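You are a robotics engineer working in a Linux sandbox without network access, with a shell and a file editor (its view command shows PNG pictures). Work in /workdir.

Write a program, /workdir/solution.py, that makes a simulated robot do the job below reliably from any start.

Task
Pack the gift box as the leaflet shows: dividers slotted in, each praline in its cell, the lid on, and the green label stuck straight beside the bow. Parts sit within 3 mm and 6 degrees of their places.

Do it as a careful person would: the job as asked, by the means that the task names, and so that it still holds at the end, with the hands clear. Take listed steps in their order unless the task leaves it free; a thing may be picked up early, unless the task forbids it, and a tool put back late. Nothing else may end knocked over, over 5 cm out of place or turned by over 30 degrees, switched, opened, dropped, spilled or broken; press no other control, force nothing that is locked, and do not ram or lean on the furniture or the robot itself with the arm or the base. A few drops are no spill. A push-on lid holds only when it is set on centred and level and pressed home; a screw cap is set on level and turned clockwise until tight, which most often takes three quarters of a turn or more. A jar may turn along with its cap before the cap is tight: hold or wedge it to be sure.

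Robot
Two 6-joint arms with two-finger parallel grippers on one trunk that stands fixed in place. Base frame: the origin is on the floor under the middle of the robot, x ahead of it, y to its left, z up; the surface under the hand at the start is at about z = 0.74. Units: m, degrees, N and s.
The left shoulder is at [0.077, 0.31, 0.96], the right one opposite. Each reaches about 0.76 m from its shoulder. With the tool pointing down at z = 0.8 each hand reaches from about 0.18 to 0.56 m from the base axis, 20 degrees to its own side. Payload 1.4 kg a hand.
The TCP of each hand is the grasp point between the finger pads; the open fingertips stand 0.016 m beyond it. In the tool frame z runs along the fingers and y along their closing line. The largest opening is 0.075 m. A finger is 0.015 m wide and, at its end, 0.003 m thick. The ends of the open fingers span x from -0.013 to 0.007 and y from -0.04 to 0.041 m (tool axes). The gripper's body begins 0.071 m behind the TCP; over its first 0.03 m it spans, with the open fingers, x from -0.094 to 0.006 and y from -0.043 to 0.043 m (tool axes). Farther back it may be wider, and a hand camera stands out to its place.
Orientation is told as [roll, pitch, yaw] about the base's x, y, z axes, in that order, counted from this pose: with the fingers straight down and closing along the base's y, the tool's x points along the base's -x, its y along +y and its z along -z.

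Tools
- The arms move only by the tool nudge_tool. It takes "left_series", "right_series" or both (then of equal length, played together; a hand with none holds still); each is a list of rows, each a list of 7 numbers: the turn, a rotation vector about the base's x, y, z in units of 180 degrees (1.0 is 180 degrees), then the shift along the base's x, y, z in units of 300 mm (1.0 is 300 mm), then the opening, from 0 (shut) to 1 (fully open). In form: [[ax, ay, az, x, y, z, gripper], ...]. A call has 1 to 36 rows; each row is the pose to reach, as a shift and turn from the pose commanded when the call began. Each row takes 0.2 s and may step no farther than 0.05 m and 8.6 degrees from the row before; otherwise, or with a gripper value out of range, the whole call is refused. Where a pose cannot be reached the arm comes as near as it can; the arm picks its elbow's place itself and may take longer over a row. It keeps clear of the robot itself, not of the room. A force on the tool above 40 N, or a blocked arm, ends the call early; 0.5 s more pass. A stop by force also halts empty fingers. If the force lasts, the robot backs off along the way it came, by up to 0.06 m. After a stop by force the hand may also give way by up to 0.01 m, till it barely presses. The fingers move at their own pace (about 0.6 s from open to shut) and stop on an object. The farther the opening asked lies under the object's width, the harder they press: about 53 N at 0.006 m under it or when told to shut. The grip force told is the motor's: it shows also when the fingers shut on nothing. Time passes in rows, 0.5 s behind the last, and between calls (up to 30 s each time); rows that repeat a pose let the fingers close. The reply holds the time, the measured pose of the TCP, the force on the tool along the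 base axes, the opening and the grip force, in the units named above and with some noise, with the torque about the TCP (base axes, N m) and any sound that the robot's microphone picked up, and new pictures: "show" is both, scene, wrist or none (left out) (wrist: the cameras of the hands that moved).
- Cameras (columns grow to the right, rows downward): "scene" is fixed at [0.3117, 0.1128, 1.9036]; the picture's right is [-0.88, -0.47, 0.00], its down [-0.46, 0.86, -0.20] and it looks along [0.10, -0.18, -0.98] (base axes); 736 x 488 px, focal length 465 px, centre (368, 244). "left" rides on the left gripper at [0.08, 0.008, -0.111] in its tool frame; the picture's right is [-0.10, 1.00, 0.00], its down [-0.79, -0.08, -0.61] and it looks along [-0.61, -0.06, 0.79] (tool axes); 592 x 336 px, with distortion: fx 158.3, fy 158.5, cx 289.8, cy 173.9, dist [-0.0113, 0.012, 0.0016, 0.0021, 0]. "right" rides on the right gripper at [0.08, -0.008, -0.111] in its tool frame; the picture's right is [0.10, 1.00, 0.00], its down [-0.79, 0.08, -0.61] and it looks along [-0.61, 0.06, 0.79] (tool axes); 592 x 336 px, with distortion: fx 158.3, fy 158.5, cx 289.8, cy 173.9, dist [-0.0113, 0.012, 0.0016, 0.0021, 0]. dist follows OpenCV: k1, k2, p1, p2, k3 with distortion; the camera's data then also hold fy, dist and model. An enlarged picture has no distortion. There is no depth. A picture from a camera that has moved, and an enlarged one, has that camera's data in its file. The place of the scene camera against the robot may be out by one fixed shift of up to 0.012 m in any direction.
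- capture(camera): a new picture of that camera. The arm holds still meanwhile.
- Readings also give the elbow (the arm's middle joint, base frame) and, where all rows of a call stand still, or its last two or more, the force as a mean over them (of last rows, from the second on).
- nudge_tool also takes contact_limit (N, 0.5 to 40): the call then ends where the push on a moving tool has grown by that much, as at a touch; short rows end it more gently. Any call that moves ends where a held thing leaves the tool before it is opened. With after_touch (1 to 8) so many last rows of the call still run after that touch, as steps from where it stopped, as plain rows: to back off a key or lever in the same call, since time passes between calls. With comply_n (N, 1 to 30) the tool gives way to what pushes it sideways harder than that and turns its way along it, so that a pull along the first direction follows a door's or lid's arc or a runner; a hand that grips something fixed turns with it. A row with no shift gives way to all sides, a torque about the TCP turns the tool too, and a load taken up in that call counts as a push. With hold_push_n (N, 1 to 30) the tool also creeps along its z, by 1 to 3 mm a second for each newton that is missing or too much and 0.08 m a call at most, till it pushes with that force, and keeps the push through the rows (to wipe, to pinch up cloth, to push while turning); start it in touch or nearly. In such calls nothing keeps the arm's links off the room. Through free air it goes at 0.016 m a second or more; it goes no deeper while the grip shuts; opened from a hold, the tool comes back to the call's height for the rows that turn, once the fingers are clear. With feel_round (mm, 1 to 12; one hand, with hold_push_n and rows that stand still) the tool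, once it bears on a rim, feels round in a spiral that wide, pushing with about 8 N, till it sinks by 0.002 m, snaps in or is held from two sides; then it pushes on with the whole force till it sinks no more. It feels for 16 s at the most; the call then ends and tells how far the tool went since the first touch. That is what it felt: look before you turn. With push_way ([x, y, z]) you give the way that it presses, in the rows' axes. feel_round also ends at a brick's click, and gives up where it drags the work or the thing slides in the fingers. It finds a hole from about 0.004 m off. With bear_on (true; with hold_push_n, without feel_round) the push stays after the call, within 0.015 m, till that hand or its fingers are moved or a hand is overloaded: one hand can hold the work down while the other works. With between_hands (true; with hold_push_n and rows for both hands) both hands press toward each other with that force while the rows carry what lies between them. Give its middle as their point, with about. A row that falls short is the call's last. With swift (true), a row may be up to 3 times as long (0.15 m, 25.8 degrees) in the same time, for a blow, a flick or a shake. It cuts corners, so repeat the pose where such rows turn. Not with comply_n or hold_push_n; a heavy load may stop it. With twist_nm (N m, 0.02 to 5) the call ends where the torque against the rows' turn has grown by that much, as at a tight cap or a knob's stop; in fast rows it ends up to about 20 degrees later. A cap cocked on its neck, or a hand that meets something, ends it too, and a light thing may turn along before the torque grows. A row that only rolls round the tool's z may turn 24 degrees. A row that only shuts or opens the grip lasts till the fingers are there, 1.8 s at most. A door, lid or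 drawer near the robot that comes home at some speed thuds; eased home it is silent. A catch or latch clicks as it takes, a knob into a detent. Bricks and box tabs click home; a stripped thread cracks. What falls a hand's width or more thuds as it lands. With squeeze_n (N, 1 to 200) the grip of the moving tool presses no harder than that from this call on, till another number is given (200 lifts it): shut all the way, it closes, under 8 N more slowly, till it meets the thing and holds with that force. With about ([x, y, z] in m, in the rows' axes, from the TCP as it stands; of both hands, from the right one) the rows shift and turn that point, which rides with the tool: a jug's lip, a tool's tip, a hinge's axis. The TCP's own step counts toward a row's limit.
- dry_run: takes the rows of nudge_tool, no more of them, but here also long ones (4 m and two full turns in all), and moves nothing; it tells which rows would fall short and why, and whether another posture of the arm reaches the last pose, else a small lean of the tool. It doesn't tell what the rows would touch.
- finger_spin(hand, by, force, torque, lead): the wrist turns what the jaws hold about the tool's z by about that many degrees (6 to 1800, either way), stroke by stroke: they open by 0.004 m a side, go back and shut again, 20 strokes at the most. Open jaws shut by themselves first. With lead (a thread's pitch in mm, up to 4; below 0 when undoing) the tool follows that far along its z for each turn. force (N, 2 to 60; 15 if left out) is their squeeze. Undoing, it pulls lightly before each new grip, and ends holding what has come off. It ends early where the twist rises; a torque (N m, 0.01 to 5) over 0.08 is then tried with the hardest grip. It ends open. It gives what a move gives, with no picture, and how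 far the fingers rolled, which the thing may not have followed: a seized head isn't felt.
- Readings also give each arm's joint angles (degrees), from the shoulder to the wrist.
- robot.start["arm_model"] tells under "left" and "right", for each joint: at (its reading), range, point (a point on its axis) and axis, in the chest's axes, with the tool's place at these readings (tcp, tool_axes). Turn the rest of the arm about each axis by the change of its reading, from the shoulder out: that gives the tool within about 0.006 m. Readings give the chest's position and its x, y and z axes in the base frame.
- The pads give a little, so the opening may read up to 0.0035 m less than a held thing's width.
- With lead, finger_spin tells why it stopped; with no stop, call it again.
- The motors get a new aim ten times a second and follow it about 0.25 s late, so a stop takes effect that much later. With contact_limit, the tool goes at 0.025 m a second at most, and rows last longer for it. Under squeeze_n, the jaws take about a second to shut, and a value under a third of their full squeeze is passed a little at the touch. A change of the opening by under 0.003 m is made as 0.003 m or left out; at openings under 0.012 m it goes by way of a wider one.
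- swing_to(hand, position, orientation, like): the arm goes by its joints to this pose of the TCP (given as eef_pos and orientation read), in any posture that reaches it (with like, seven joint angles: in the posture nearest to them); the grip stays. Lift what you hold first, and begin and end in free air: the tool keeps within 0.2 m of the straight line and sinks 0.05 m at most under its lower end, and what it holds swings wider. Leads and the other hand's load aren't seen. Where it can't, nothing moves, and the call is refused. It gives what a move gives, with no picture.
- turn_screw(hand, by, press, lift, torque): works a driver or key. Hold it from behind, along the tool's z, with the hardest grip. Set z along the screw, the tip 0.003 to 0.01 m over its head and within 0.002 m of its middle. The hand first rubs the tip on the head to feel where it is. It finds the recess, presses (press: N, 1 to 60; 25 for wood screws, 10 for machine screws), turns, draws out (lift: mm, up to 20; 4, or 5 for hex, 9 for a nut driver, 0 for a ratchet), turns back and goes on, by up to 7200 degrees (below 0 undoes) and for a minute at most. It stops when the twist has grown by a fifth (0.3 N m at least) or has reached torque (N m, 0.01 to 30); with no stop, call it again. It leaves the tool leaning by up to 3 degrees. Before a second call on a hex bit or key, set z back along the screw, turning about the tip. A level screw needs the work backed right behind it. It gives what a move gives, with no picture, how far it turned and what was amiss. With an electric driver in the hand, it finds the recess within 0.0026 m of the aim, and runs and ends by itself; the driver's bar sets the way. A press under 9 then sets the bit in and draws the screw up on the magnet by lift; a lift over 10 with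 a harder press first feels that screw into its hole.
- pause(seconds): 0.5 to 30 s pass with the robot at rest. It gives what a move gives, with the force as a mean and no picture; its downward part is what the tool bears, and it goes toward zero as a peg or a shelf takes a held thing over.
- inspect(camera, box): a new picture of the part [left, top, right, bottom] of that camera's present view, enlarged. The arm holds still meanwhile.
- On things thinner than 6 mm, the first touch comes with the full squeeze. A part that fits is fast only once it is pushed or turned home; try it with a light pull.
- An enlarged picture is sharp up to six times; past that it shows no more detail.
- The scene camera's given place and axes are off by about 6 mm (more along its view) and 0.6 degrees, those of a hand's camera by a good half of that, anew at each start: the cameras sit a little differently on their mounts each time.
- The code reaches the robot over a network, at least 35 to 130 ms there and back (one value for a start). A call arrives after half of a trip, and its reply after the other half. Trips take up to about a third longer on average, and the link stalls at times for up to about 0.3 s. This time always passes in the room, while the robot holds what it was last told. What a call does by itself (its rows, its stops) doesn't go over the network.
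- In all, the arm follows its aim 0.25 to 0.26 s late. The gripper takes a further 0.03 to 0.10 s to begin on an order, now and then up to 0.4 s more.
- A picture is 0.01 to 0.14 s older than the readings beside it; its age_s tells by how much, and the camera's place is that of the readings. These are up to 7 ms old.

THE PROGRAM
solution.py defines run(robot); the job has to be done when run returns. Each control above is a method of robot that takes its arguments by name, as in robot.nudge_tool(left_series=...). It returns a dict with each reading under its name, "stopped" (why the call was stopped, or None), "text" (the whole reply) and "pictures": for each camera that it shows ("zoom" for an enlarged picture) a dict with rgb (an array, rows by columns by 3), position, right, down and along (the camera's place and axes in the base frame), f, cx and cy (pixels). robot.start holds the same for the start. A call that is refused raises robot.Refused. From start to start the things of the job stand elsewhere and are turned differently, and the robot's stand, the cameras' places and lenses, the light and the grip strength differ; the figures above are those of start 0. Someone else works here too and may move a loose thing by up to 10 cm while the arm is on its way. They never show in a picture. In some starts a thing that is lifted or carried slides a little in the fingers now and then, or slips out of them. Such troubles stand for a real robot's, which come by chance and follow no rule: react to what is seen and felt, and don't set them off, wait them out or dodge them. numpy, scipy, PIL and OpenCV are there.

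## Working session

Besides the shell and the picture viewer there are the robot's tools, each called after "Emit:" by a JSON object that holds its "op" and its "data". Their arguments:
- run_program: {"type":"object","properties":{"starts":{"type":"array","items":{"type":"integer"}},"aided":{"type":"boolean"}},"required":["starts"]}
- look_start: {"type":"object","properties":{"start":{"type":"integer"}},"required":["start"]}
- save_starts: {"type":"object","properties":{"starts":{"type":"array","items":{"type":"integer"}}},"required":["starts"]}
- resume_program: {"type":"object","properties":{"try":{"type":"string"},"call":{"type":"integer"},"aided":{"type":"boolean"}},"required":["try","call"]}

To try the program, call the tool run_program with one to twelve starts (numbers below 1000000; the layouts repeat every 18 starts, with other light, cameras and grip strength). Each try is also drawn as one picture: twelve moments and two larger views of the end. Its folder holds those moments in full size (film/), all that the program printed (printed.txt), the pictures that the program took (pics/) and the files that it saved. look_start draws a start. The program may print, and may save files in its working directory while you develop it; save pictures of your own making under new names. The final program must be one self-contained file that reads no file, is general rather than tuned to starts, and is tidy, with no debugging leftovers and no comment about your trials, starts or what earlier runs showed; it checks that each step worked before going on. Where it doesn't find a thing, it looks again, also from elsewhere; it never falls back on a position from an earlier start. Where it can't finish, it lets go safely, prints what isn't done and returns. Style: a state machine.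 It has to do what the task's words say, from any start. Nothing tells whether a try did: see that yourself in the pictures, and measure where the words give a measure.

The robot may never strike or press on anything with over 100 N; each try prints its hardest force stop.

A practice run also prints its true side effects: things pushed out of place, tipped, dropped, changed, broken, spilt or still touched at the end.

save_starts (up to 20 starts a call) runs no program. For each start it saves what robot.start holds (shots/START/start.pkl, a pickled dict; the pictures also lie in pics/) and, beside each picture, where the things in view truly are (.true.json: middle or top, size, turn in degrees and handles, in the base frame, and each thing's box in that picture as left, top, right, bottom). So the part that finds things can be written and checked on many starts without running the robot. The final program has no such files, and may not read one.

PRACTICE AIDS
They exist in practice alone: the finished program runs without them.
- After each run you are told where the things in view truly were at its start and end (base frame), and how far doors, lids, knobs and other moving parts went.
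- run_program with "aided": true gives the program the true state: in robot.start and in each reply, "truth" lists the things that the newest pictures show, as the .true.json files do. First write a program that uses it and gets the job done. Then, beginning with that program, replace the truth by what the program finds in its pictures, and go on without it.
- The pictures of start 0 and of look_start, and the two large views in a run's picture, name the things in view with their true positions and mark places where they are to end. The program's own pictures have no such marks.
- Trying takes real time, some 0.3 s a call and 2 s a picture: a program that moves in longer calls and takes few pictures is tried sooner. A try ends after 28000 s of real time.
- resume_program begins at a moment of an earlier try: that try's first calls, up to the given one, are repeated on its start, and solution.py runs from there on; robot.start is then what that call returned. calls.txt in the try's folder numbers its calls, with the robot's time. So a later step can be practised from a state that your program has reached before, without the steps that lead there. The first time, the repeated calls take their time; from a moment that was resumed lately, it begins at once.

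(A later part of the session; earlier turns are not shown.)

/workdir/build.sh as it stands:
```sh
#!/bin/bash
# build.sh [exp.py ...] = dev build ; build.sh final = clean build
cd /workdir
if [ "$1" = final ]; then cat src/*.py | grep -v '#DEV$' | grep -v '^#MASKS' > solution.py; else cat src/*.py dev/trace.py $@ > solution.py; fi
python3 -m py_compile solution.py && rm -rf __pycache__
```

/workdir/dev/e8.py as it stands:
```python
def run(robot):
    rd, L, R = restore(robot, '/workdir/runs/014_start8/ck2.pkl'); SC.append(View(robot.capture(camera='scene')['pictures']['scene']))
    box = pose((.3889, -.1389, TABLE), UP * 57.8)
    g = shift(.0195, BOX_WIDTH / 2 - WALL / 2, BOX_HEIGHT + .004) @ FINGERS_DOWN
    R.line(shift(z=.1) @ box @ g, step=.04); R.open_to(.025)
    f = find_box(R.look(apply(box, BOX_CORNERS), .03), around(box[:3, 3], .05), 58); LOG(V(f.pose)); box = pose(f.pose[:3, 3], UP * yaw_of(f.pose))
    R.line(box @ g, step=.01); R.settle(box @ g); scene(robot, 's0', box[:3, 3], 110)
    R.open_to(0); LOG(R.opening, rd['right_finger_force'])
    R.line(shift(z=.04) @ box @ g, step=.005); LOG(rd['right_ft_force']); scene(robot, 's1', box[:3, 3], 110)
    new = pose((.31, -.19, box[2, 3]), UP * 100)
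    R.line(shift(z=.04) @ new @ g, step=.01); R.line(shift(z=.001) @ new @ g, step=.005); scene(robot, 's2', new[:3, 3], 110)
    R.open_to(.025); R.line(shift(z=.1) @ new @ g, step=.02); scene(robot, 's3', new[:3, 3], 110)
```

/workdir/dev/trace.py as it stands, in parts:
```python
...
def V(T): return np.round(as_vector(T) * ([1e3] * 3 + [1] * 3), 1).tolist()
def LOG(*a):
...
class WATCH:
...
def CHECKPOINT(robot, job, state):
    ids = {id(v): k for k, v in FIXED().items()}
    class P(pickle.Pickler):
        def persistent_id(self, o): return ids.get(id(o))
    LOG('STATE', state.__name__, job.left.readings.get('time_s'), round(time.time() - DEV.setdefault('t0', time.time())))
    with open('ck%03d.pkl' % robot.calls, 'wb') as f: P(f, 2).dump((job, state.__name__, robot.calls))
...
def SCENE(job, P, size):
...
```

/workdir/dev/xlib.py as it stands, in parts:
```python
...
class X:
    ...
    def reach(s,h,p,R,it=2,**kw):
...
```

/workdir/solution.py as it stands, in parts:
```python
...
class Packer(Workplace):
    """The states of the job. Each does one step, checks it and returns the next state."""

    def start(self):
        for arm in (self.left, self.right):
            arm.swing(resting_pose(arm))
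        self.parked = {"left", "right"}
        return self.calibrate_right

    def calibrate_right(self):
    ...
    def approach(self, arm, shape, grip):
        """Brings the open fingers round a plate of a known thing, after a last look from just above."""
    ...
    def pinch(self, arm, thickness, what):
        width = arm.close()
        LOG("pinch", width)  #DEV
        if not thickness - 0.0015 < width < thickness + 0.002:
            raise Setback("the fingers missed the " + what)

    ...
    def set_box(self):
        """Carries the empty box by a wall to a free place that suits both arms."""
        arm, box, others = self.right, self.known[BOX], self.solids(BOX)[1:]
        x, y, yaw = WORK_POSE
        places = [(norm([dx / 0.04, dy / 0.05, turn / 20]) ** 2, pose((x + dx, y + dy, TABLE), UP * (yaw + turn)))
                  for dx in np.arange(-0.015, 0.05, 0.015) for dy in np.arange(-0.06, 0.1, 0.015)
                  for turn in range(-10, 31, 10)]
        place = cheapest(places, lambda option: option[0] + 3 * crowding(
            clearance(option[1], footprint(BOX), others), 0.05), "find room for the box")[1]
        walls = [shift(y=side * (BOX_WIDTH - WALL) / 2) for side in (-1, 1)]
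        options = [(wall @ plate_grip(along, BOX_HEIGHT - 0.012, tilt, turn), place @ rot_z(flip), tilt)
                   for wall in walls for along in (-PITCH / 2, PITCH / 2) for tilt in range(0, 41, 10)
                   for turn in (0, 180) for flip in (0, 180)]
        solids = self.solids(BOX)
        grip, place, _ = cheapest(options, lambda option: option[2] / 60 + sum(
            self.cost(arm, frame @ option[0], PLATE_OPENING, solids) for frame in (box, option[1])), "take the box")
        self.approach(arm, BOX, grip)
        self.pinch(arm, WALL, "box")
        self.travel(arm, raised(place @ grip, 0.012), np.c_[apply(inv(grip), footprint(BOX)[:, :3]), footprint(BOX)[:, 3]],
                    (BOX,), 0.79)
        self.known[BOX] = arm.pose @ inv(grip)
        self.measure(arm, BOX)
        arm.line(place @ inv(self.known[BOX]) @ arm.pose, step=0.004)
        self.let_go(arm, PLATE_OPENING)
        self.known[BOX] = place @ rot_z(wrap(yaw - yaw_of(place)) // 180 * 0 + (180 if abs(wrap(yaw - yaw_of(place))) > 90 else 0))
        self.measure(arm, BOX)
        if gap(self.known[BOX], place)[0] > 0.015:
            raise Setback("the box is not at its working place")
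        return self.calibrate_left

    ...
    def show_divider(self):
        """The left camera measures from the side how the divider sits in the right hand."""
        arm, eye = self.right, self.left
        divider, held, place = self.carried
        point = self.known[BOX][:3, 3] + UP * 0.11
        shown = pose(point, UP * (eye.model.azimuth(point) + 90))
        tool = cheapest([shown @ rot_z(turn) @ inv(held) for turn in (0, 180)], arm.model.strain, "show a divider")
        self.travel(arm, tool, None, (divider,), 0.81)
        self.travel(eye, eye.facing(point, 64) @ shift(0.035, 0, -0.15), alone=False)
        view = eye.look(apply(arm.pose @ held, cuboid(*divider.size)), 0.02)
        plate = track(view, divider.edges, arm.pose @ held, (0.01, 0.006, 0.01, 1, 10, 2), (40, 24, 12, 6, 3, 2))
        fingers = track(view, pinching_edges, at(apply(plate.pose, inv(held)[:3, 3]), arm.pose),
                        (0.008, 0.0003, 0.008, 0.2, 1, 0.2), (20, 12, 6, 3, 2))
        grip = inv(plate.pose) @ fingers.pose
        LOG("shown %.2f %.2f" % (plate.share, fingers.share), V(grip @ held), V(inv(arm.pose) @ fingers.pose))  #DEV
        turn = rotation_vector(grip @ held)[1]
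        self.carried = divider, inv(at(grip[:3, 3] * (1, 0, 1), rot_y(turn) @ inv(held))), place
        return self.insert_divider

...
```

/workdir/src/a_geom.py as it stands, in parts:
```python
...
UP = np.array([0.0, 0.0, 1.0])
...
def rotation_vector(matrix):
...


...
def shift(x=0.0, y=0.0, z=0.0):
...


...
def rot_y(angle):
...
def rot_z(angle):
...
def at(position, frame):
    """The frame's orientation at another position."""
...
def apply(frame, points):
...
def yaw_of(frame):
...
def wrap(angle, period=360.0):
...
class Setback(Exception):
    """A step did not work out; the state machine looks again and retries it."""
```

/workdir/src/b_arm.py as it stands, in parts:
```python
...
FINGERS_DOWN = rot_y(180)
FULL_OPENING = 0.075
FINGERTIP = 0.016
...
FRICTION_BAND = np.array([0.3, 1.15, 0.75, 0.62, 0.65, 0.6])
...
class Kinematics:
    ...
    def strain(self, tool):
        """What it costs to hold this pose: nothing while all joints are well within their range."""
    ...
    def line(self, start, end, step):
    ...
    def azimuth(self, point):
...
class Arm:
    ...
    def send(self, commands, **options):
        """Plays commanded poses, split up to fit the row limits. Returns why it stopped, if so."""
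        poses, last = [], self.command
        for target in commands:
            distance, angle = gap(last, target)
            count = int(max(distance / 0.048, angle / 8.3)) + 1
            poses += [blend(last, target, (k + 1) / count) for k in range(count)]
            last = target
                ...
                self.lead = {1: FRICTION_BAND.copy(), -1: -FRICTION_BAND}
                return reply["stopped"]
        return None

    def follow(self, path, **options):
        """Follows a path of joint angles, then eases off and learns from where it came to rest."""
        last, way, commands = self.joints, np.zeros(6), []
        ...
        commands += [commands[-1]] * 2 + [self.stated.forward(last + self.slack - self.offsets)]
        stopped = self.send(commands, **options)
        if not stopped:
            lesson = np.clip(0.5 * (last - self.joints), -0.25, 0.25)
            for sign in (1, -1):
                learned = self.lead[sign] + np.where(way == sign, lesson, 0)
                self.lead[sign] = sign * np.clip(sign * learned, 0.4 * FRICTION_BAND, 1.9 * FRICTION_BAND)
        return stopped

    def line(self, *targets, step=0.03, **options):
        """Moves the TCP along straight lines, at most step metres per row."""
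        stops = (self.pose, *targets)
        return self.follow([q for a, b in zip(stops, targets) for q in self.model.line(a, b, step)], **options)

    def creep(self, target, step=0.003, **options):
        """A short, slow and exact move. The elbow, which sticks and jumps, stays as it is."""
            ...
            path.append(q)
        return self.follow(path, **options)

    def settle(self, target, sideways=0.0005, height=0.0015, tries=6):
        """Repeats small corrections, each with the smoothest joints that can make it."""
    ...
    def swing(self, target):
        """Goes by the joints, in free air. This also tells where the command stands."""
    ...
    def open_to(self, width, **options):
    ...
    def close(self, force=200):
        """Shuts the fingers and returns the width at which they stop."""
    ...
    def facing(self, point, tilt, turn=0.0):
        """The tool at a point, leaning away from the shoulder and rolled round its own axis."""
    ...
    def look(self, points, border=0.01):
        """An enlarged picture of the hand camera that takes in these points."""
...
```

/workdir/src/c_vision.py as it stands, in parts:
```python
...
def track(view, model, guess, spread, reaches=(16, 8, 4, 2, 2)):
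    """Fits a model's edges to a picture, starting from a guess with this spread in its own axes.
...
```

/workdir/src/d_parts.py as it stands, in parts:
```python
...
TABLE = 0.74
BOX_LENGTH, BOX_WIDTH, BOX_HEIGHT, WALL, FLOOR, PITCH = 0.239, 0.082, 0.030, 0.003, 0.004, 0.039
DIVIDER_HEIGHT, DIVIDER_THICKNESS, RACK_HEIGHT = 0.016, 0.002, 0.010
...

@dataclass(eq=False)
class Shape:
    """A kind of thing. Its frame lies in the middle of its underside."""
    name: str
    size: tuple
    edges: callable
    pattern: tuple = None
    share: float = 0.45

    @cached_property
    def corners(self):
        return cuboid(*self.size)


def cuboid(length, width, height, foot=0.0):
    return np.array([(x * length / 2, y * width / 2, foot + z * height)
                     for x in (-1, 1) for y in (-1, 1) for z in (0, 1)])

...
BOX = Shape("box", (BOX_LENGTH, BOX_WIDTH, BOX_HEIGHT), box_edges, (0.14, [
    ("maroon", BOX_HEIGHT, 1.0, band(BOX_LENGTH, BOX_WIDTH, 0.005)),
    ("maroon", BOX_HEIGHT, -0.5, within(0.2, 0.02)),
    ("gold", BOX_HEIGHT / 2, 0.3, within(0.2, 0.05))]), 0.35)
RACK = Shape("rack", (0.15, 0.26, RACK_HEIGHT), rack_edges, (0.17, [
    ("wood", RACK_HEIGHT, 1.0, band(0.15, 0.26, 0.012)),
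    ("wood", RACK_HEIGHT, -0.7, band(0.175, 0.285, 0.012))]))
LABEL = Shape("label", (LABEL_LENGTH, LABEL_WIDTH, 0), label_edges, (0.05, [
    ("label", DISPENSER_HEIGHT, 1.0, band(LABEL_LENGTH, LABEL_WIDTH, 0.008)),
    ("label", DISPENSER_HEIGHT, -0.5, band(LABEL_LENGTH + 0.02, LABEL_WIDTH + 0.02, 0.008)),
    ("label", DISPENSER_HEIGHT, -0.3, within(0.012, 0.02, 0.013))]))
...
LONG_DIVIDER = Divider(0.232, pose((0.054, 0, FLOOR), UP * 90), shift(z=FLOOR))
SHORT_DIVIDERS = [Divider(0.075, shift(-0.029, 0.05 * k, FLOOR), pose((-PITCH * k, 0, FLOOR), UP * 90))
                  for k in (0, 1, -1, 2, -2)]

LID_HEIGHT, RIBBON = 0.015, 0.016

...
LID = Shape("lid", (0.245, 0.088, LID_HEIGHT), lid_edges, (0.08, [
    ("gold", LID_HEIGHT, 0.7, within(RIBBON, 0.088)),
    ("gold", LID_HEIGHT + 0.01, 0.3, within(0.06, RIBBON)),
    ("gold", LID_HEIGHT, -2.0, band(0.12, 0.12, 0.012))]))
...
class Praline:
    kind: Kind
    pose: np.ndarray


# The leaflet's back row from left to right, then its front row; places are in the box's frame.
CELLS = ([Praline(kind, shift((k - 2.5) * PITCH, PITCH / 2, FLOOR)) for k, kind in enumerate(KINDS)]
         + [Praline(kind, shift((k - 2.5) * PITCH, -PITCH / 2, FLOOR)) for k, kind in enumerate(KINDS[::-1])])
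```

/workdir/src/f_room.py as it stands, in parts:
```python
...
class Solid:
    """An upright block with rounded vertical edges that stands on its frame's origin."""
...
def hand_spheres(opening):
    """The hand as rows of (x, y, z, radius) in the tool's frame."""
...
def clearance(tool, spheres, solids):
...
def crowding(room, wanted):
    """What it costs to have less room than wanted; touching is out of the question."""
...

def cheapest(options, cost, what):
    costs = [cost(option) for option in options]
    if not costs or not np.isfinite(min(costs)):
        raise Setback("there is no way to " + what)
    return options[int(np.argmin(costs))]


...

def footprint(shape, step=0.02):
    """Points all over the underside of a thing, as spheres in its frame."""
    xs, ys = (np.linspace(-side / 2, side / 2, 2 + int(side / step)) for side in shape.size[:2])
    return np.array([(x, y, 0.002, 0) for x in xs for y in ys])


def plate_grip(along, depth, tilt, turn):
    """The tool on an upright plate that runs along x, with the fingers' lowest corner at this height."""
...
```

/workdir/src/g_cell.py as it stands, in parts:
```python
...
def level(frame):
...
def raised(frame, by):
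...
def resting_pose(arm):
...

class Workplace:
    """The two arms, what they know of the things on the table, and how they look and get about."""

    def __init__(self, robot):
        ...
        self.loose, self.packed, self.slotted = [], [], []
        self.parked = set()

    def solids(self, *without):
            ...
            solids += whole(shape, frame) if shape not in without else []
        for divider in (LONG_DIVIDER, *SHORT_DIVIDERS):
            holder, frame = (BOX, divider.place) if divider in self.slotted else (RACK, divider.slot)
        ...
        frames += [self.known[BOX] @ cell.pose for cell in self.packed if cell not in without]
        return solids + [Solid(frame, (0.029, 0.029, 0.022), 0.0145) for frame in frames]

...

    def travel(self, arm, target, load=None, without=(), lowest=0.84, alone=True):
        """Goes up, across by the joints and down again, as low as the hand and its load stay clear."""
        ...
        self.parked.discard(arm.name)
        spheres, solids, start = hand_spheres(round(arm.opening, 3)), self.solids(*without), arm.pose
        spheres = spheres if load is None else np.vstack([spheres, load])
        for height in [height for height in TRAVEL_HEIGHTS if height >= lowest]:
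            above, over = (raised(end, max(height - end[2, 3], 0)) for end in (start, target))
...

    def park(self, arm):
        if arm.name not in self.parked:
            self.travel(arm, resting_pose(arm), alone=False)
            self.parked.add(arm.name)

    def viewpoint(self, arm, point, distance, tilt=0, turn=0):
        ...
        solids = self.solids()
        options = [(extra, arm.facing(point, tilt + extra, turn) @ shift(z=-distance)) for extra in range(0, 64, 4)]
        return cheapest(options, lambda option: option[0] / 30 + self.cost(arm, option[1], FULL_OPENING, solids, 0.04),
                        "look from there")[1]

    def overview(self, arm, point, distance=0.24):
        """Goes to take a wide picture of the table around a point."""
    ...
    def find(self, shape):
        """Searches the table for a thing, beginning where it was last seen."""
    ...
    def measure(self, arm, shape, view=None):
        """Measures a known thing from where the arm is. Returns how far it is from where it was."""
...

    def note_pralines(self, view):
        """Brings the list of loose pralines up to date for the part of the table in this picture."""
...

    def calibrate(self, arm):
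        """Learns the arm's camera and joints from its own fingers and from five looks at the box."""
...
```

View /workdir/tmp/a.png

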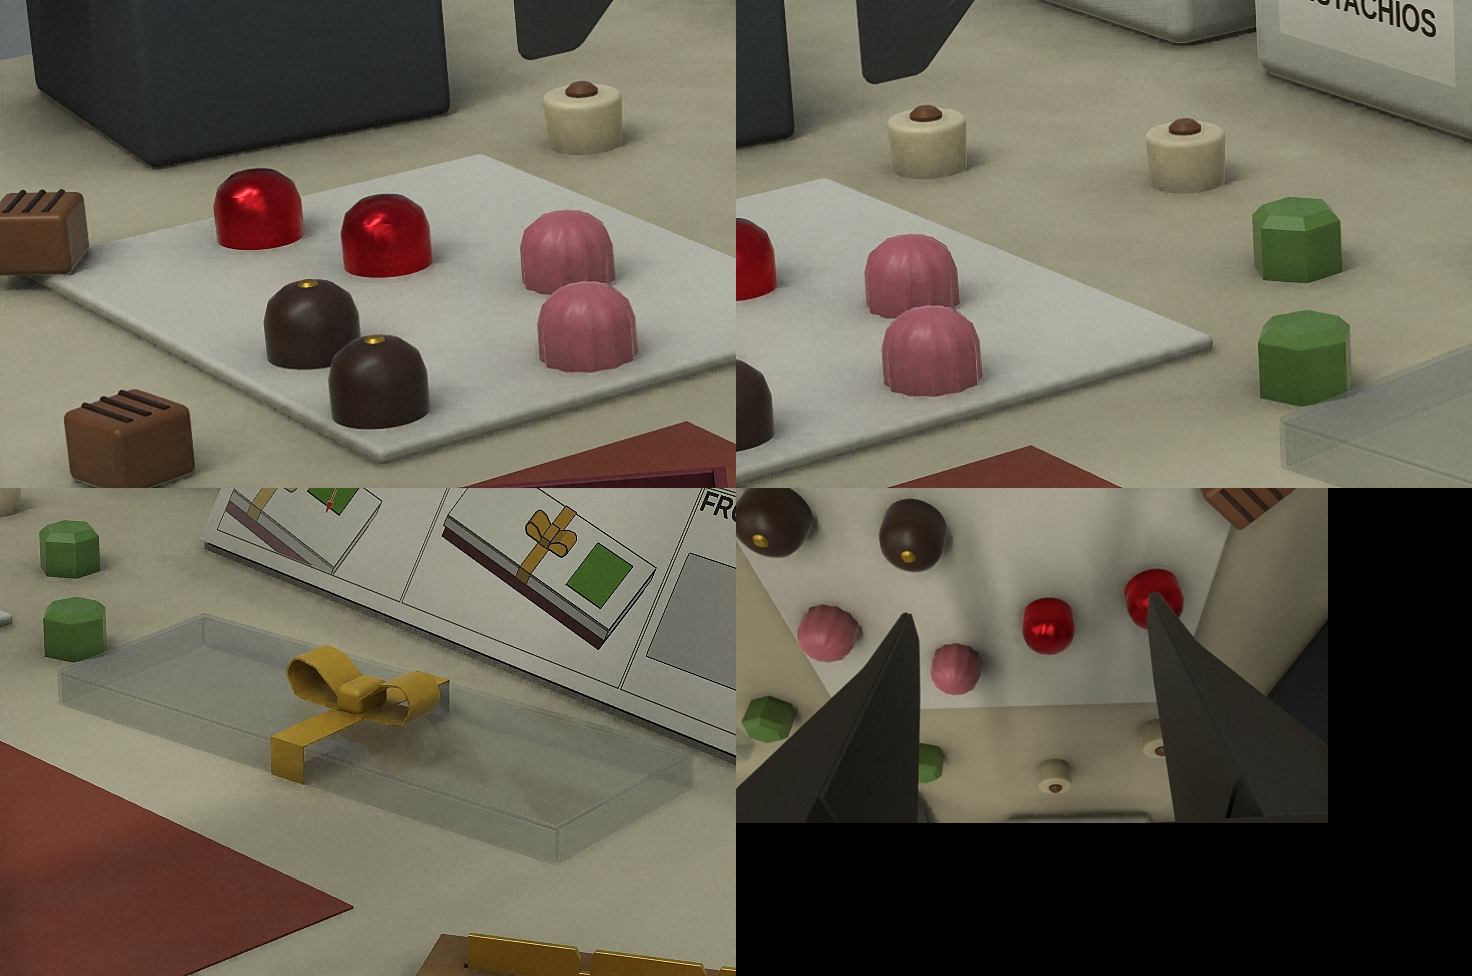

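```bash
cd /workdir; python3 - <<'E'
import re
def sub(path, old, new, count=1):
    s=open(path).read(); assert old in s, (path, old); open(path,'w').write(s.replace(old,new,count))
sub('src/f_room.py','''def cheapest(options, cost, what):
    costs = [cost(option) for option in options]
    if not costs or not np.isfinite(min(costs)):
        raise Setback("there is no way to " + what)
    return options[int(np.argmin(costs))]
''','''def best_of(options, cost):
    """The lowest total cost and its choice. An option is (base cost, *choice); cost(*choice) adds to it."""
    lowest, best = np.inf, None
    for base, *choice in sorted(options, key=lambda option: option[0]):
        if base >= lowest:
            break
        total = base + cost(*choice)
        if total < lowest:
            lowest, best = total, choice
    return lowest, best


def cheapest(options, cost, what):
    best = best_of(options, cost)[1]
    if best is None:
        raise Setback("there is no way to " + what)
    return best[0] if len(best) == 1 else best
''')
sub('src/f_room.py','''def footprint(shape, step=0.02):
    """Points all over the underside of a thing, as spheres in its frame."""
    xs, ys = (np.linspace(-side / 2, side / 2, 2 + int(side / step)) for side in shape.size[:2])
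    return np.array([(x, y, 0.002, 0) for x in xs for y in ys])
''','''def footprint(thing, frame=np.eye(4), step=0.02):
    """Points all over the underside of a thing, as spheres without a radius."""
    xs, ys = (np.linspace(-side / 2, side / 2, 2 + int(side / step)) for side in thing.size[:2])
    return np.pad(apply(frame, [(x, y, 0.002) for x in xs for y in ys]), ((0, 0), (0, 1)))
''')
open('src/f_room.py','a').write('''

def praline_grip(direction, tilt, roll, height, opening):
    """The tool round a praline's axis, with the lowest corner of the open fingers at this height."""
    lean = rot_z(direction) @ rot_y(-tilt) @ rot_z(roll) @ FINGERS_DOWN @ shift(z=0.004 - FINGERTIP)
    corners = [(x, side * (opening / 2 + 0.003), FINGERTIP) for x in (-0.005, 0.006) for side in (-1, 1)]
    return shift(z=height - apply(lean, corners)[:, 2].min()) @ lean
''')
sub('src/b_arm.py','''Plays commanded poses, split up to fit the row limits. Returns why it stopped, if so."""''','''Plays commanded poses, split up to fit the row limits."""''')
sub('src/b_arm.py','''                return reply["stopped"]
        return None
''','''                raise Setback(reply["stopped"])
''')
sub('src/b_arm.py','''        stopped = self.send(commands, **options)
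        if not stopped:
            lesson = np.clip(0.5 * (last - self.joints), -0.25, 0.25)
            for sign in (1, -1):
                learned = self.lead[sign] + np.where(way == sign, lesson, 0)
                self.lead[sign] = sign * np.clip(sign * learned, 0.4 * FRICTION_BAND, 1.9 * FRICTION_BAND)
        return stopped
''','''        self.send(commands)
        lesson = np.clip(0.5 * (last - self.joints), -0.25, 0.25) * free
        for sign in (1, -1):
            learned = self.lead[sign] + np.where(way == sign, lesson, 0)
            self.lead[sign] = sign * np.clip(sign * learned, 0.4 * FRICTION_BAND, 1.9 * FRICTION_BAND)
''')
sub('src/b_arm.py','''def follow(self, path, **options):
        """Follows a path of joint angles, then eases off and learns from where it came to rest."""''','''def follow(self, path, free=True):
        """Follows a path of joint angles and eases off. In free air it learns from where it came to rest."""''')
sub('src/b_arm.py','def line(self, *targets, step=0.03, **options):','def line(self, *targets, step=0.03, free=True):')
sub('src/b_arm.py','return self.follow([q for a, b in zip(stops, targets) for q in self.model.line(a, b, step)], **options)','self.follow([q for a, b in zip(stops, targets) for q in self.model.line(a, b, step)], free)')
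sub('src/b_arm.py','def creep(self, target, step=0.003, **options):','def creep(self, target, step=0.003):')
sub('src/b_arm.py','return self.follow(path, **options)','self.follow(path)')
sub('src/d_parts.py','''                  for k in (0, 1, -1, 2, -2)]
''','''                  for k in (0, 1, -1, 2, -2)]
DIVIDERS = (LONG_DIVIDER, *SHORT_DIVIDERS)
''')
sub('src/d_parts.py','''    kind: Kind
    pose: np.ndarray
''','''    kind: Kind
    pose: np.ndarray
    size = (0.029, 0.029, 0.022)
''')
p='src/g_cell.py'
sub(p,'for divider in (LONG_DIVIDER, *SHORT_DIVIDERS):','for divider in DIVIDERS:')
sub(p,'Solid(frame, (0.029, 0.029, 0.022), 0.0145)','Solid(frame, Praline.size, 0.0145)')
sub(p,'''class Workplace:''','''@dataclass
class Load:
    """What a hand holds: the thing, its frame in the tool's frame and where it is meant to go."""
    arm: Arm
    thing: object
    held: np.ndarray
    goal: object = None

    @property
    def pose(self):
        return self.arm.pose @ self.held

    def tool(self, frame):
        return frame @ inv(self.held)


class Workplace:''')
sub(p,'''        self.parked = set()
''','''        self.parked, self.load = set(), None
''')
sub(p,'''def travel(self, arm, target, load=None, without=(), lowest=0.84, alone=True):''','''def travel(self, arm, target, lowest=0.81, alone=True):''')
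sub(p,'''        spheres, solids, start = hand_spheres(round(arm.opening, 3)), self.solids(*without), arm.pose
        spheres = spheres if load is None else np.vstack([spheres, load])
''','''        spheres, solids, start = hand_spheres(round(arm.opening, 3)), self.solids(), arm.pose
        if self.load and self.load.arm is arm:
            spheres, solids = np.vstack([spheres, footprint(self.load.thing, self.load.held)]), self.solids(self.load.thing)
''')
sub(p,'''        options = [(extra, arm.facing(point, tilt + extra, turn) @ shift(z=-distance)) for extra in range(0, 64, 4)]
        return cheapest(options, lambda option: option[0] / 30 + self.cost(arm, option[1], FULL_OPENING, solids, 0.04),
                        "look from there")[1]''','''        options = [(extra / 30, arm.facing(point, tilt + extra, turn) @ shift(z=-distance)) for extra in range(0, 64, 4)]
        return cheapest(options, lambda tool: self.cost(arm, tool, FULL_OPENING, solids, 0.04), "look from there")''')
sub(p,'self.travel(arm, resting_pose(arm), alone=False)','self.travel(arm, resting_pose(arm), 0.84, alone=False)')
sub(p,'''    def note_pralines(self, view):''','''    def approach(self, arm, shape, grip, opening):
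        """Brings the open fingers to a grip on a known thing, after a last look from just above."""
        arm.grip = opening / FULL_OPENING
        self.travel(arm, raised(self.known[shape] @ grip, 0.03))
        for _ in range(4):
            if self.measure(arm, shape) < 0.007:
                target = self.known[shape] @ grip
                arm.line(raised(target, 0.018), raised(target, 0.001), step=0.008)
                arm.settle(target, 0.0007, 0.001)
                return
            self.travel(arm, raised(self.known[shape] @ grip, 0.03))
        raise Setback("the %s keeps moving" % shape.name)

    def let_go(self, arm, opening, rise=0.04):
        self.load = None
        arm.open_to(opening)
        arm.line(raised(arm.pose, 0.015), raised(arm.pose, rise), step=0.008)

    def note_pralines(self, view):''')
E
cat > src/h_job.py <<'E'


# ---------------------------------------------------------------------------- the job

WORK_POSE = (0.355, -0.16, 150)
PLATE_OPENING, PRALINE_OPENING = 0.02, 0.044
DIVIDER_GRIP, PRALINE_SQUEEZE = 0.0085, 4
ATTEMPTS = 6


def pinch(arm, thickness, what, force=200):
    width = arm.close(force)
    LOG("pinch", width)  #DEV
    if not 0.8 * thickness - 0.001 < width < 1.2 * thickness + 0.0015:
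        raise Setback("the fingers missed the " + what)


class Packer(Workplace):
    """The states of the job. Each does one step, checks it and returns the next state."""

    def __init__(self, robot):
        super().__init__(robot)
        self.box_set, self.rack_pulled = False, None

    def start(self):
        for arm in (self.left, self.right):
            arm.swing(resting_pose(arm))
        self.parked = {"left", "right"}
        return self.choose

    def choose(self):
        """Goes on with the first thing that is not done."""
        for undone, state in ((not self.right.calibrated, self.calibrate_right),
                              (not self.box_set, self.set_box if LID in self.known else self.survey_near),
                              (not self.left.calibrated, self.calibrate_left),
                              (len(self.slotted) < len(DIVIDERS), self.show_divider if self.load else self.take_divider),
                              (LABEL not in self.known, self.survey_far),
                              (len(self.packed) < len(CELLS), self.fetch_praline)):
            if undone:
                return state
        return None

    # ------------------------------------------------------------------------ getting ready

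    def calibrate_right(self):
        self.calibrate(self.right)
        return self.choose

    def calibrate_left(self):
        self.calibrate(self.left)
        return self.choose

    def survey_near(self):
        self.find(RACK)
        for point in ((0.3, -0.03), (0.46, 0.0)):
            self.note_pralines(self.overview(self.right, point))
        self.find(LID)
        return self.choose

    def survey_far(self):
        self.find(LABEL)
        for point in ((0.52, 0.26), (0.36, 0.32), (0.36, 0.08), (0.5, 0.08)):
            self.note_pralines(self.overview(self.left, point))
        LOG([(p.kind.name[0], V(p.pose)[:2]) for p in self.loose])  #DEV
        return self.choose

    def set_box(self):
        """Carries the empty box by a wall to a free place that suits both arms."""
        arm, box, solids = self.right, self.known[BOX], self.solids(BOX)
        x, y, yaw = WORK_POSE
        places = [(norm([dx / 0.04, dy / 0.05, turn / 20]) ** 2, pose((x + dx, y + dy, TABLE), UP * (yaw + turn)))
                  for dx, dy, turn in product(np.arange(-0.015, 0.05, 0.015), np.arange(-0.06, 0.1, 0.015), range(-10, 31, 10))]
        place = cheapest(places, lambda frame: 3 * crowding(clearance(frame, footprint(BOX), solids[1:]), 0.05),
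                         "find room for the box")
        grips = [(tilt / 60, shift(y=side * (BOX_WIDTH - WALL) / 2) @ plate_grip(along, BOX_HEIGHT - 0.012, tilt, turn), place @ rot_z(flip))
                 for side, along, tilt, turn, flip in product((-1, 1), (-PITCH / 2, PITCH / 2), range(0, 41, 10), (0, 180), (0, 180))]
        grip, goal = cheapest(grips, lambda grip, goal: sum(self.cost(arm, frame @ grip, PLATE_OPENING, solids)
                                                            for frame in (box, goal)), "take the box")
        self.approach(arm, BOX, grip, PLATE_OPENING)
        pinch(arm, WALL, "box")
        self.load = Load(arm, BOX, inv(grip))
        self.travel(arm, raised(goal @ grip, 0.012), 0.79)
        self.known[BOX] = self.load.pose
        self.measure(arm, BOX)
        arm.line(goal @ inv(self.known[BOX]) @ arm.pose, step=0.004, free=False)
        self.let_go(arm, PLATE_OPENING)
        self.known[BOX] = place
        if self.measure(arm, BOX) > 0.02:
            raise Setback("the box is not at its working place")
        self.box_set = True
        return self.choose

    # ------------------------------------------------------------------------ dividers

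    def divider_grip(self, divider, rack):
        """The best way to move a divider: (cost, (grip, its place in the box's frame))."""
        arm, solids = self.right, self.solids(divider)
        spots = (-PITCH / 2, PITCH / 2) if divider is LONG_DIVIDER else (-0.016, -0.012, 0.012, 0.016)
        grips = [(tilt, plate_grip(along, DIVIDER_GRIP, tilt, turn))
                 for along, tilt, turn in product(spots, range(-10, 36, 5), (0, 180))]
        options = [(abs(tilt) / 40 + arm.model.strain(rack @ divider.slot @ grip), grip, divider.place @ rot_z(flip))
                   for tilt, grip in grips for flip in (0, 180)]
        return best_of(options, lambda grip, place: self.cost(arm, self.known[BOX] @ place @ grip, 0.008, solids, 0.005))

    def take_divider(self):
        """Draws the next divider out of the rack; a rack that was pulled near is first pushed back with it."""
        arm = self.right
        divider = DIVIDERS[len(self.slotted)]
        back = inv(self.rack_pulled) if self.rack_pulled is not None and divider is not LONG_DIVIDER else np.eye(4)
        cost, way = self.divider_grip(divider, self.known[RACK] @ back)
        LOG("divider", round(cost, 2))  #DEV
        if cost > 2:
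            return self.pull_rack
        grip, place = way
        self.approach(arm, RACK, divider.slot @ grip, PLATE_OPENING)
        pinch(arm, DIVIDER_THICKNESS, "divider")
        if back[:3, 3].any():
            self.slide_rack(back)
            self.rack_pulled = None
        self.load = Load(arm, divider, inv(grip), place)
        arm.line(raised(arm.pose, 0.012), step=0.003, free=False)
        return self.show_divider

    def slide_rack(self, move):
        rack = self.known[RACK]
        self.known[RACK] = level(rack) @ move @ inv(level(rack)) @ rack
        self.right.line(self.known[RACK] @ inv(rack) @ self.right.pose, step=0.005, free=False)

    def pull_rack(self):
        """Pulls the rack by a short divider, just far enough to bring the next divider within reach."""
        arm, rack, solids = self.right, level(self.known[RACK]), self.solids(RACK)[1:]
        wanted, *others = DIVIDERS[len(self.slotted):]
        ways = [(other, *self.divider_grip(other, rack)) for other in others]
        grip = cheapest([(cost + 30 * abs(other.slot[1, 3]), other.slot @ way[0]) for other, cost, way in ways if way],
                        lambda _: 0, "reach the rack")
        moves = [(np.hypot(x, y) / 0.04, shift(x, y)) for x, y in product(np.arange(-0.12, 0, 0.015), np.arange(-0.06, 0.07, 0.02))]
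        move = cheapest(moves, lambda move: self.divider_grip(wanted, rack @ move)[0] + arm.model.strain(rack @ move @ grip)
                        + crowding(clearance(rack @ move, footprint(RACK), solids), 0.02), "bring the rack within reach")
        LOG("pull", V(move))  #DEV
        self.approach(arm, RACK, grip, PLATE_OPENING)
        pinch(arm, DIVIDER_THICKNESS, "divider")
        self.slide_rack(move)
        self.rack_pulled = move if self.rack_pulled is None else self.rack_pulled @ move
        self.let_go(arm, PLATE_OPENING)
        self.measure(arm, RACK)
        return self.choose

    def show_divider(self):
        """The left camera measures from the side how the divider sits in the right hand."""
        arm, eye, load, divider = self.right, self.left, self.load, self.load.thing
        point = self.known[BOX][:3, 3] + UP * 0.11
        sideways = [(0, load.tool(pose(point, UP * (eye.model.azimuth(point) + turn)))) for turn in (-90, 90)]
        self.travel(arm, cheapest(sideways, arm.model.strain, "show a divider"))
        self.travel(eye, eye.facing(point, 64) @ shift(0.035, 0, -0.15), alone=False)
        view = eye.look(apply(load.pose, cuboid(*divider.size)), 0.02)
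        plate = track(view, divider.edges, load.pose, (0.01, 0.006, 0.01, 1, 10, 2), (40, 24, 12, 6, 3, 2))
        fingers = track(view, pinching_edges, at(load.tool(plate.pose)[:3, 3], arm.pose),
                        (0.008, 0.0003, 0.008, 0.2, 1, 0.2), (20, 12, 6, 3, 2))
        grip = inv(plate.pose) @ fingers.pose
        LOG("shown %.2f %.2f" % (plate.share, fingers.share), V(grip @ load.held), V(inv(arm.pose) @ fingers.pose))  #DEV
        if min(plate.share, fingers.share) < 0.5:
            raise Setback("the divider is not seen clearly in the fingers")
        load.held = inv(at(grip[:3, 3] * (1, 0, 1), rot_y(rotation_vector(grip @ load.held)[1]) @ inv(load.held)))
        return self.insert_divider

    def insert_divider(self):
        """Dips one end under the rim, feels the wall with it, lowers the other end and pushes both home."""
        arm, load, divider = self.right, self.load, self.load.thing
        way = np.sign(apply(inv(load.held), arm.mount[:3, 3])[0])
        slant, dip = (14, 5) if divider is LONG_DIVIDER else (6.5, 3)

        def tool(push, near, far, near_sway=0, far_sway=0):
            """Millimetres: the push along the divider, then each lower corner's depth under the rim and sway."""
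            corner = shift(way * (divider.length / 2 + push / 1e3), near_sway / 1e3, BOX_HEIGHT - FLOOR - near / 1e3)
            turn = way * np.degrees([0, near - far, near_sway - far_sway]) / 1e3 / divider.length
            return load.tool(self.known[BOX] @ load.goal @ corner @ pose(turn=turn) @ shift(-way * divider.length / 2))

        def go(*stages, step):  #DEV
            for stage in [stages]:  #DEV
                arm.line(*stage, step=step, free=False)  #DEV
                LOG(V(inv(load.pose) @ stage[-1] @ load.held), arm.readings["right_ft_force"])  #DEV
        self.travel(arm, tool(-3, -12, -12 - slant))
        while self.measure(arm, BOX) > 0.01:
            self.travel(arm, tool(-3, -12, -12 - slant))
        arm.settle(tool(-3, -5, -5 - slant), 0.0007)
        go(tool(-3, dip, dip - slant), tool(2, dip, dip - slant), tool(2, 6, 4), step=0.002)
        arm.settle(tool(0.5, 6, 4), 0.0007)
        if divider is LONG_DIVIDER:
            # Its guides have no funnel, so each end in turn sways across its guide on the way down.
            sways = (-1, 1, -1, 1, -1, 0.5, 0)
            go(*[tool(0.5, 7 + 1.7 * k, 4, 3 * sway, 0) for k, sway in enumerate(sways)], step=0.0008)
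            SCENE(self, apply(self.known[BOX], UP * .02), divider.length)  #DEV
            go(*[tool(0.5, 18, 7 + 1.7 * k, 0, 4 * sway) for k, sway in enumerate(sways)], step=0.0008)
            SCENE(self, apply(self.known[BOX], UP * .02), divider.length)  #DEV
        go(tool(0, 34, 34), step=0.003)
        height = (inv(self.known[BOX] @ load.goal) @ load.pose)[2, 3]
        if height > 0.004:
            raise Setback("a divider stands %.0f mm high" % (height * 1e3))
        arm.line(tool(0, 26, 26), free=False)
        self.let_go(arm, 0.008)
        self.slotted.append(divider)
        return self.choose

    # ------------------------------------------------------------------------ pralines

    def fetch_grip(self, arm, praline):
        """The best grip on a loose praline: (cost, [grip])."""
        solids, kind, frame = self.solids(praline), praline.kind, level(praline.pose)
        radial = arm.model.azimuth(frame[:3, 3]) - yaw_of(frame)
        directions = np.arange(0, 360, kind.flats) if kind.flats else radial + np.arange(-90, 91, 15)
        grips = [(abs(tilt - 15) / 40 + abs(wrap(direction - radial)) / 150 + abs(roll) / 10,
                  praline_grip(direction, tilt, roll, 0.007, PRALINE_OPENING))
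                 for direction, tilt, roll in product(directions, range(0, 66, 5), (0,))]
        return best_of([(cost + arm.model.strain(frame @ grip), grip) for cost, grip in grips],
                       lambda grip: crowding(clearance(frame @ grip, hand_spheres(PRALINE_OPENING), solids), 0.007))

    def fetch_praline(self):
        return None


def run(robot):
    robot = WATCH(robot)  #DEV
    job = Packer(robot)
    state, setbacks = job.start, 0
    job, state = RESUME(robot, job, state)  #DEV
    while state:
        CHECKPOINT(robot, job, state)  #DEV
        state = state()
E
cat > dev/e9.py <<'E'
def _fetch(self):
    arm = self.left
    for p in list(self.loose):
        cost, way = self.fetch_grip(arm, p)
        LOG('praline', p.kind.name, V(p.pose), cost, way and V(way[0]))
        if not way: continue
        arm.grip = PRALINE_OPENING / FULL_OPENING
        self.travel(arm, raised(p.pose @ way[0], 0.035))
        arm.look(apply(p.pose, cuboid(*p.size)), 0.012)
        if cost < 1:
            self.travel(arm, arm.facing(p.pose[:3, 3] + UP * 0.055, 5, 50))
            arm.look(apply(p.pose, cuboid(*p.size)), 0.012)
    self.park(arm)
    CHECKPOINT(DEV['robot'], self, self.choose)
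Packer.fetch_praline = _fetch
E
python3 - <<'E'
s=open('/workdir/dev/trace.py').read()
s=s.replace("    LOG('STATE',","    if state.__name__ == 'choose' and DEV.get('skipchoose', 1) and job.packed == None: return\n    LOG('STATE',") if 0 else s
open('/workdir/dev/trace.py','w').write(s)
E
echo "/workdir/runs/018_start8/ck059.pkl choose" > dev/resume.txt
cat >> dev/e9.py <<'E'
_R = RESUME
def RESUME(robot, job, state):
    job, state = _R(robot, job, state); job.box_set = True
    return job, state
E
./build.sh dev/e9.py
```

```text
(no output)
```

Emit:
{"op": "resume_program", "data": {"try": "018_start8", "call": 59}}

```text
start 8: the program crashed; ended at 502 s after 153 calls; force stops 1, the hardest at 44 N; side effects: gb short4 is still touched; picture: runs/020_start8/film.png
truly, at the start (base frame, m): praline box middle [0.39, -0.141, 0.756], turned 58.0 degrees; long divider middle [0.587, -0.408, 0.752], turned -60.0 degrees; short divider middle [0.464, -0.364, 0.752], turned 30.0 degrees; short divider middle [0.49, -0.407, 0.752], turned 30.0 degrees; short divider middle [0.515, -0.45, 0.752], turned 30.0 degrees; short divider middle [0.54, -0.493, 0.752], turned 30.0 degrees; short divider middle [0.566, -0.536, 0.752], turned 30.0 degrees; dark dome praline middle [0.488, 0.151, 0.756], turned -90.0 degrees; dark dome praline middle [0.478, 0.096, 0.756], turned -87.0 degrees; white nut praline middle [0.666, 0.287, 0.749], turned 34.0 degrees; white nut praline middle [0.72, 0.213, 0.749], turned 92.0 degrees; square milk praline middle [0.466, 0.283, 0.755], turned -40.0 degrees; square milk praline middle [0.41, 0.111, 0.75], turned -170.0 degrees; pink fluted praline middle [0.577, 0.156, 0.756], turned 22.0 degrees; pink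 fluted praline middle [0.545, 0.094, 0.756], turned -90.0 degrees; green pistachio praline middle [0.692, 0.114, 0.75], turned 154.0 degrees
truly, at the end (base frame, m): praline box middle [0.359, -0.158, 0.756], turned -32.0 degrees; long divider middle [0.36, -0.158, 0.753], turned -32.0 degrees; short divider middle [0.426, -0.2, 0.753], turned 58.0 degrees; short divider middle [0.393, -0.179, 0.753], turned 58.0 degrees; short divider middle [0.36, -0.158, 0.753], turned 58.0 degrees; short divider middle [0.327, -0.137, 0.753], turned 58.0 degrees; short divider middle [0.295, -0.117, 0.767], turned 59.0 degrees; dark dome praline middle [0.488, 0.151, 0.756], turned -90.0 degrees; dark dome praline middle [0.478, 0.096, 0.756], turned -87.0 degrees; white nut praline middle [0.666, 0.287, 0.749], turned 34.0 degrees; white nut praline middle [0.72, 0.213, 0.749], turned 92.0 degrees; square milk praline middle [0.41, 0.111, 0.75], turned -170.0 degrees; pink fluted praline middle [0.577, 0.156, 0.756], turned 22.0 degrees; pink fluted praline middle [0.545, 0.094, 0.756], turned -90.0 degrees; green pistachio praline middle [0.692, 0.114, 0.75], turned 154.0 degrees; green pistachio praline middle [0.627, 0.025, 0.75], turned -163.0 degrees
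Traceback (most recent call last):
  File "solution.py", line 1314, in run
    state = state()
  File "solution.py", line 1281, in insert_divider
    go(tool(0, 34, 34), step=0.003)
    ~~^^^^^^^^^^^^^^^^^^^^^^^^^^^^^
  File "solution.py", line 1266, in go
    arm.line(*stage, step=step, free=False)  #DEV
    ~~~~~~~~^^^^^^^^^^^^^^^^^^^^^^^^^^^^^^^
  File "solution.py", line 260, in line
    self.follow([q for a, b in zip(stops, targets) for q in self.model.line(a, b, step)], free)
    ~~~~~~~~~~~^^^^^^^^^^^^^^^^^^^^^^^^^^^^^^^^^^^^^^^^^^^^^^^^^^^^^^^^^^^^^^^^^^^^^^^^^^^^^^^^
  File "solution.py", line 251, in follow
    self.send(commands)
    ~~~~~~~~~^^^^^^^^^^
  File "solution.py", line 239, in send
    raise Setback(reply["stopped"])
<run_path>.Setback: stopped in row 11 (right hand): the force on the tool passed its limit at 44 N (the readings are from after the stop); the commanded pose is now the measured one
```

```bash
cd /workdir/runs/020_start8; cat log.txt; ls s*.png;  python3 ../../tmp/mont.py ../../tmp/a.png 2 1 s0*.png $(ls t*.jpg | tail -3)
```

```text
[59] STATE choose 167.7 0
[59] STATE take_divider 167.7 0
[59] divider 0.44
[62] measure rack 0.69 [534.9, -429.8, 737.7, -0.5, -0.0, 30.4]
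[70] pinch 0.001
[71] STATE show_divider 191.8 16
[74] shown 0.77 0.79 [6.1, -0.4, -1.5, 0.1, 0.9, 1.5] [2.2, -2.1, 0.7, 0.0, -1.4, -0.0]
[74] STATE insert_divider 202.3 29
[77] measure box 0.50 [354.4, -159.9, 741.0, 0.1, -0.0, 150.6]
[81] [2.3, 1.8, -0.5, 0.3, -0.6, 0.1] [0.9, 0.3, 0.0]
[87] [-0.3, -0.4, 0.6, -0.0, -0.1, 0.2] [0.4, 0.4, 0.7]
[90] [-0.5, 0.5, 0.0, 0.1, 0.0, 0.1] [-0.8, -0.3, -0.8]
[92] [-0.3, -0.0, -9.3, 0.2, -0.0, 0.0] [-3.9, -0.7, 9.0]
[95] STATE choose 248.0 91
[95] STATE take_divider 248.0 91
[95] divider 0.09
[97] measure rack 0.75 [537.0, -433.2, 736.3, 0.6, 1.1, 30.4]
[100] pinch 0.0012
[101] STATE show_divider 260.8 103
[104] shown 0.70 0.83 [0.9, -0.0, -0.7, -0.0, 0.1, 0.1] [1.3, -1.9, -0.2, 0.0, -1.5, 0.0]
[104] STATE insert_divider 271.0 114
[107] measure box 0.86 [352.9, -157.4, 740.8, 0.5, -0.4, 150.7]
[109] [-2.0, -0.3, -0.6, -0.1, 0.3, 0.2] [-1.3, -1.2, -0.7]
[110] [-1.0, 0.1, -7.9, 0.0, -0.2, 0.3] [0.9, 0.7, 4.6]
[113] STATE choose 293.1 140
[113] STATE take_divider 293.1 140
[113] divider 0.0
[115] measure rack 0.75 [536.1, -433.2, 736.6, 0.6, 1.3, 30.4]
[122] pinch 0.0012
[123] STATE show_divider 309.3 154
[126] shown 0.76 0.84 [0.7, -0.0, -1.0, -0.1, 0.5, 0.0] [0.2, -1.5, -1.0, 0.0, -1.5, 0.0]
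[126] STATE insert_divider 318.5 164
[129] measure box 0.85 [353.7, -157.6, 740.6, 0.6, -0.6, 150.4]
[135] [-2.3, 2.6, -0.8, 0.2, 0.5, 0.3] [0.7, -0.5, -0.3]
[138] [0.3, 0.9, -8.3, 0.2, -0.4, 0.4] [-0.5, 0.5, 4.3]
[141] STATE choose 348.9 204
[141] STATE take_divider 348.9 204
[141] divider 0.34
[143] measure rack 0.99 [537.9, -432.5, 736.9, 0.4, 0.5, 30.1]
[147] pinch 0.0012
[148] STATE show_divider 361.3 215
[151] shown 0.81 0.84 [0.7, 0.1, -1.4, -0.0, -3.5, 0.3] [2.2, -2.6, 0.3, 0.0, -1.6, 0.0]
[151] STATE insert_divider 371.9 228
[154] measure box 0.71 [352.7, -157.5, 740.4, 0.3, -0.6, 150.0]
[158] [-1.3, 1.2, -0.9, 0.1, 0.4, -0.0] [0.6, -0.4, 0.4]
[160] [-0.3, 1.2, -9.7, -0.1, 0.1, 0.3] [-1.4, -0.8, 9.9]
[163] STATE choose 398.4 266
[163] STATE take_divider 398.4 266
[163] divider 0.0
[165] measure rack 0.96 [534.6, -433.9, 736.2, 0.3, 0.7, 30.0]
[171] pinch 0.0012
[172] STATE show_divider 413.4 278
[175] shown 0.78 0.87 [-0.4, 0.0, -2.7, -0.0, -0.4, -0.1] [3.2, -2.3, -0.8, 0.0, -1.4, 0.0]
[175] STATE insert_divider 422.3 290
[178] measure box 0.82 [354.8, -158.3, 740.6, 0.6, -0.7, 149.7]
[183] [-1.3, 1.2, -0.2, 0.0, 0.3, 0.4] [-0.4, 1.1, -0.3]
[185] [1.5, 0.5, -8.5, 0.5, -0.5, 0.5] [-1.1, -0.4, 4.6]
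[188] STATE choose 450.6 333
[188] STATE take_divider 450.6 333
[188] divider 0.88
[190] measure rack 0.98 [539.3, -431.5, 737.6, 0.6, 0.4, 30.2]
[198] pinch 0.001
[199] STATE show_divider 468.6 351
[202] shown 0.83 0.82 [3.1, 0.2, -1.4, -0.0, -0.9, 0.5] [3.4, -2.5, 0.6, 0.0, -2.0, -0.0]
[202] STATE insert_divider 479.9 368
[205] measure box 0.59 [354.1, -159.7, 740.4, 0.5, -0.5, 149.0]
[207] [-3.4, 0.5, 0.0, 0.2, 0.6, -0.1] [0.2, 0.0, -0.9]
[212] STOPPED stopped in row 11 (right hand): the force on the tool passed its limit at 44 N (the readings are from after the stop); the commanded pose is now the measured one
[212] TEXT stops so far: 1, the hardest at 44 N
[212] TEXT stopped in row 11 (right hand): the force on the tool passed its limit at 44 N (the readings are from after the stop); the commanded pose is now the measured one
s089.png
s091.png
```

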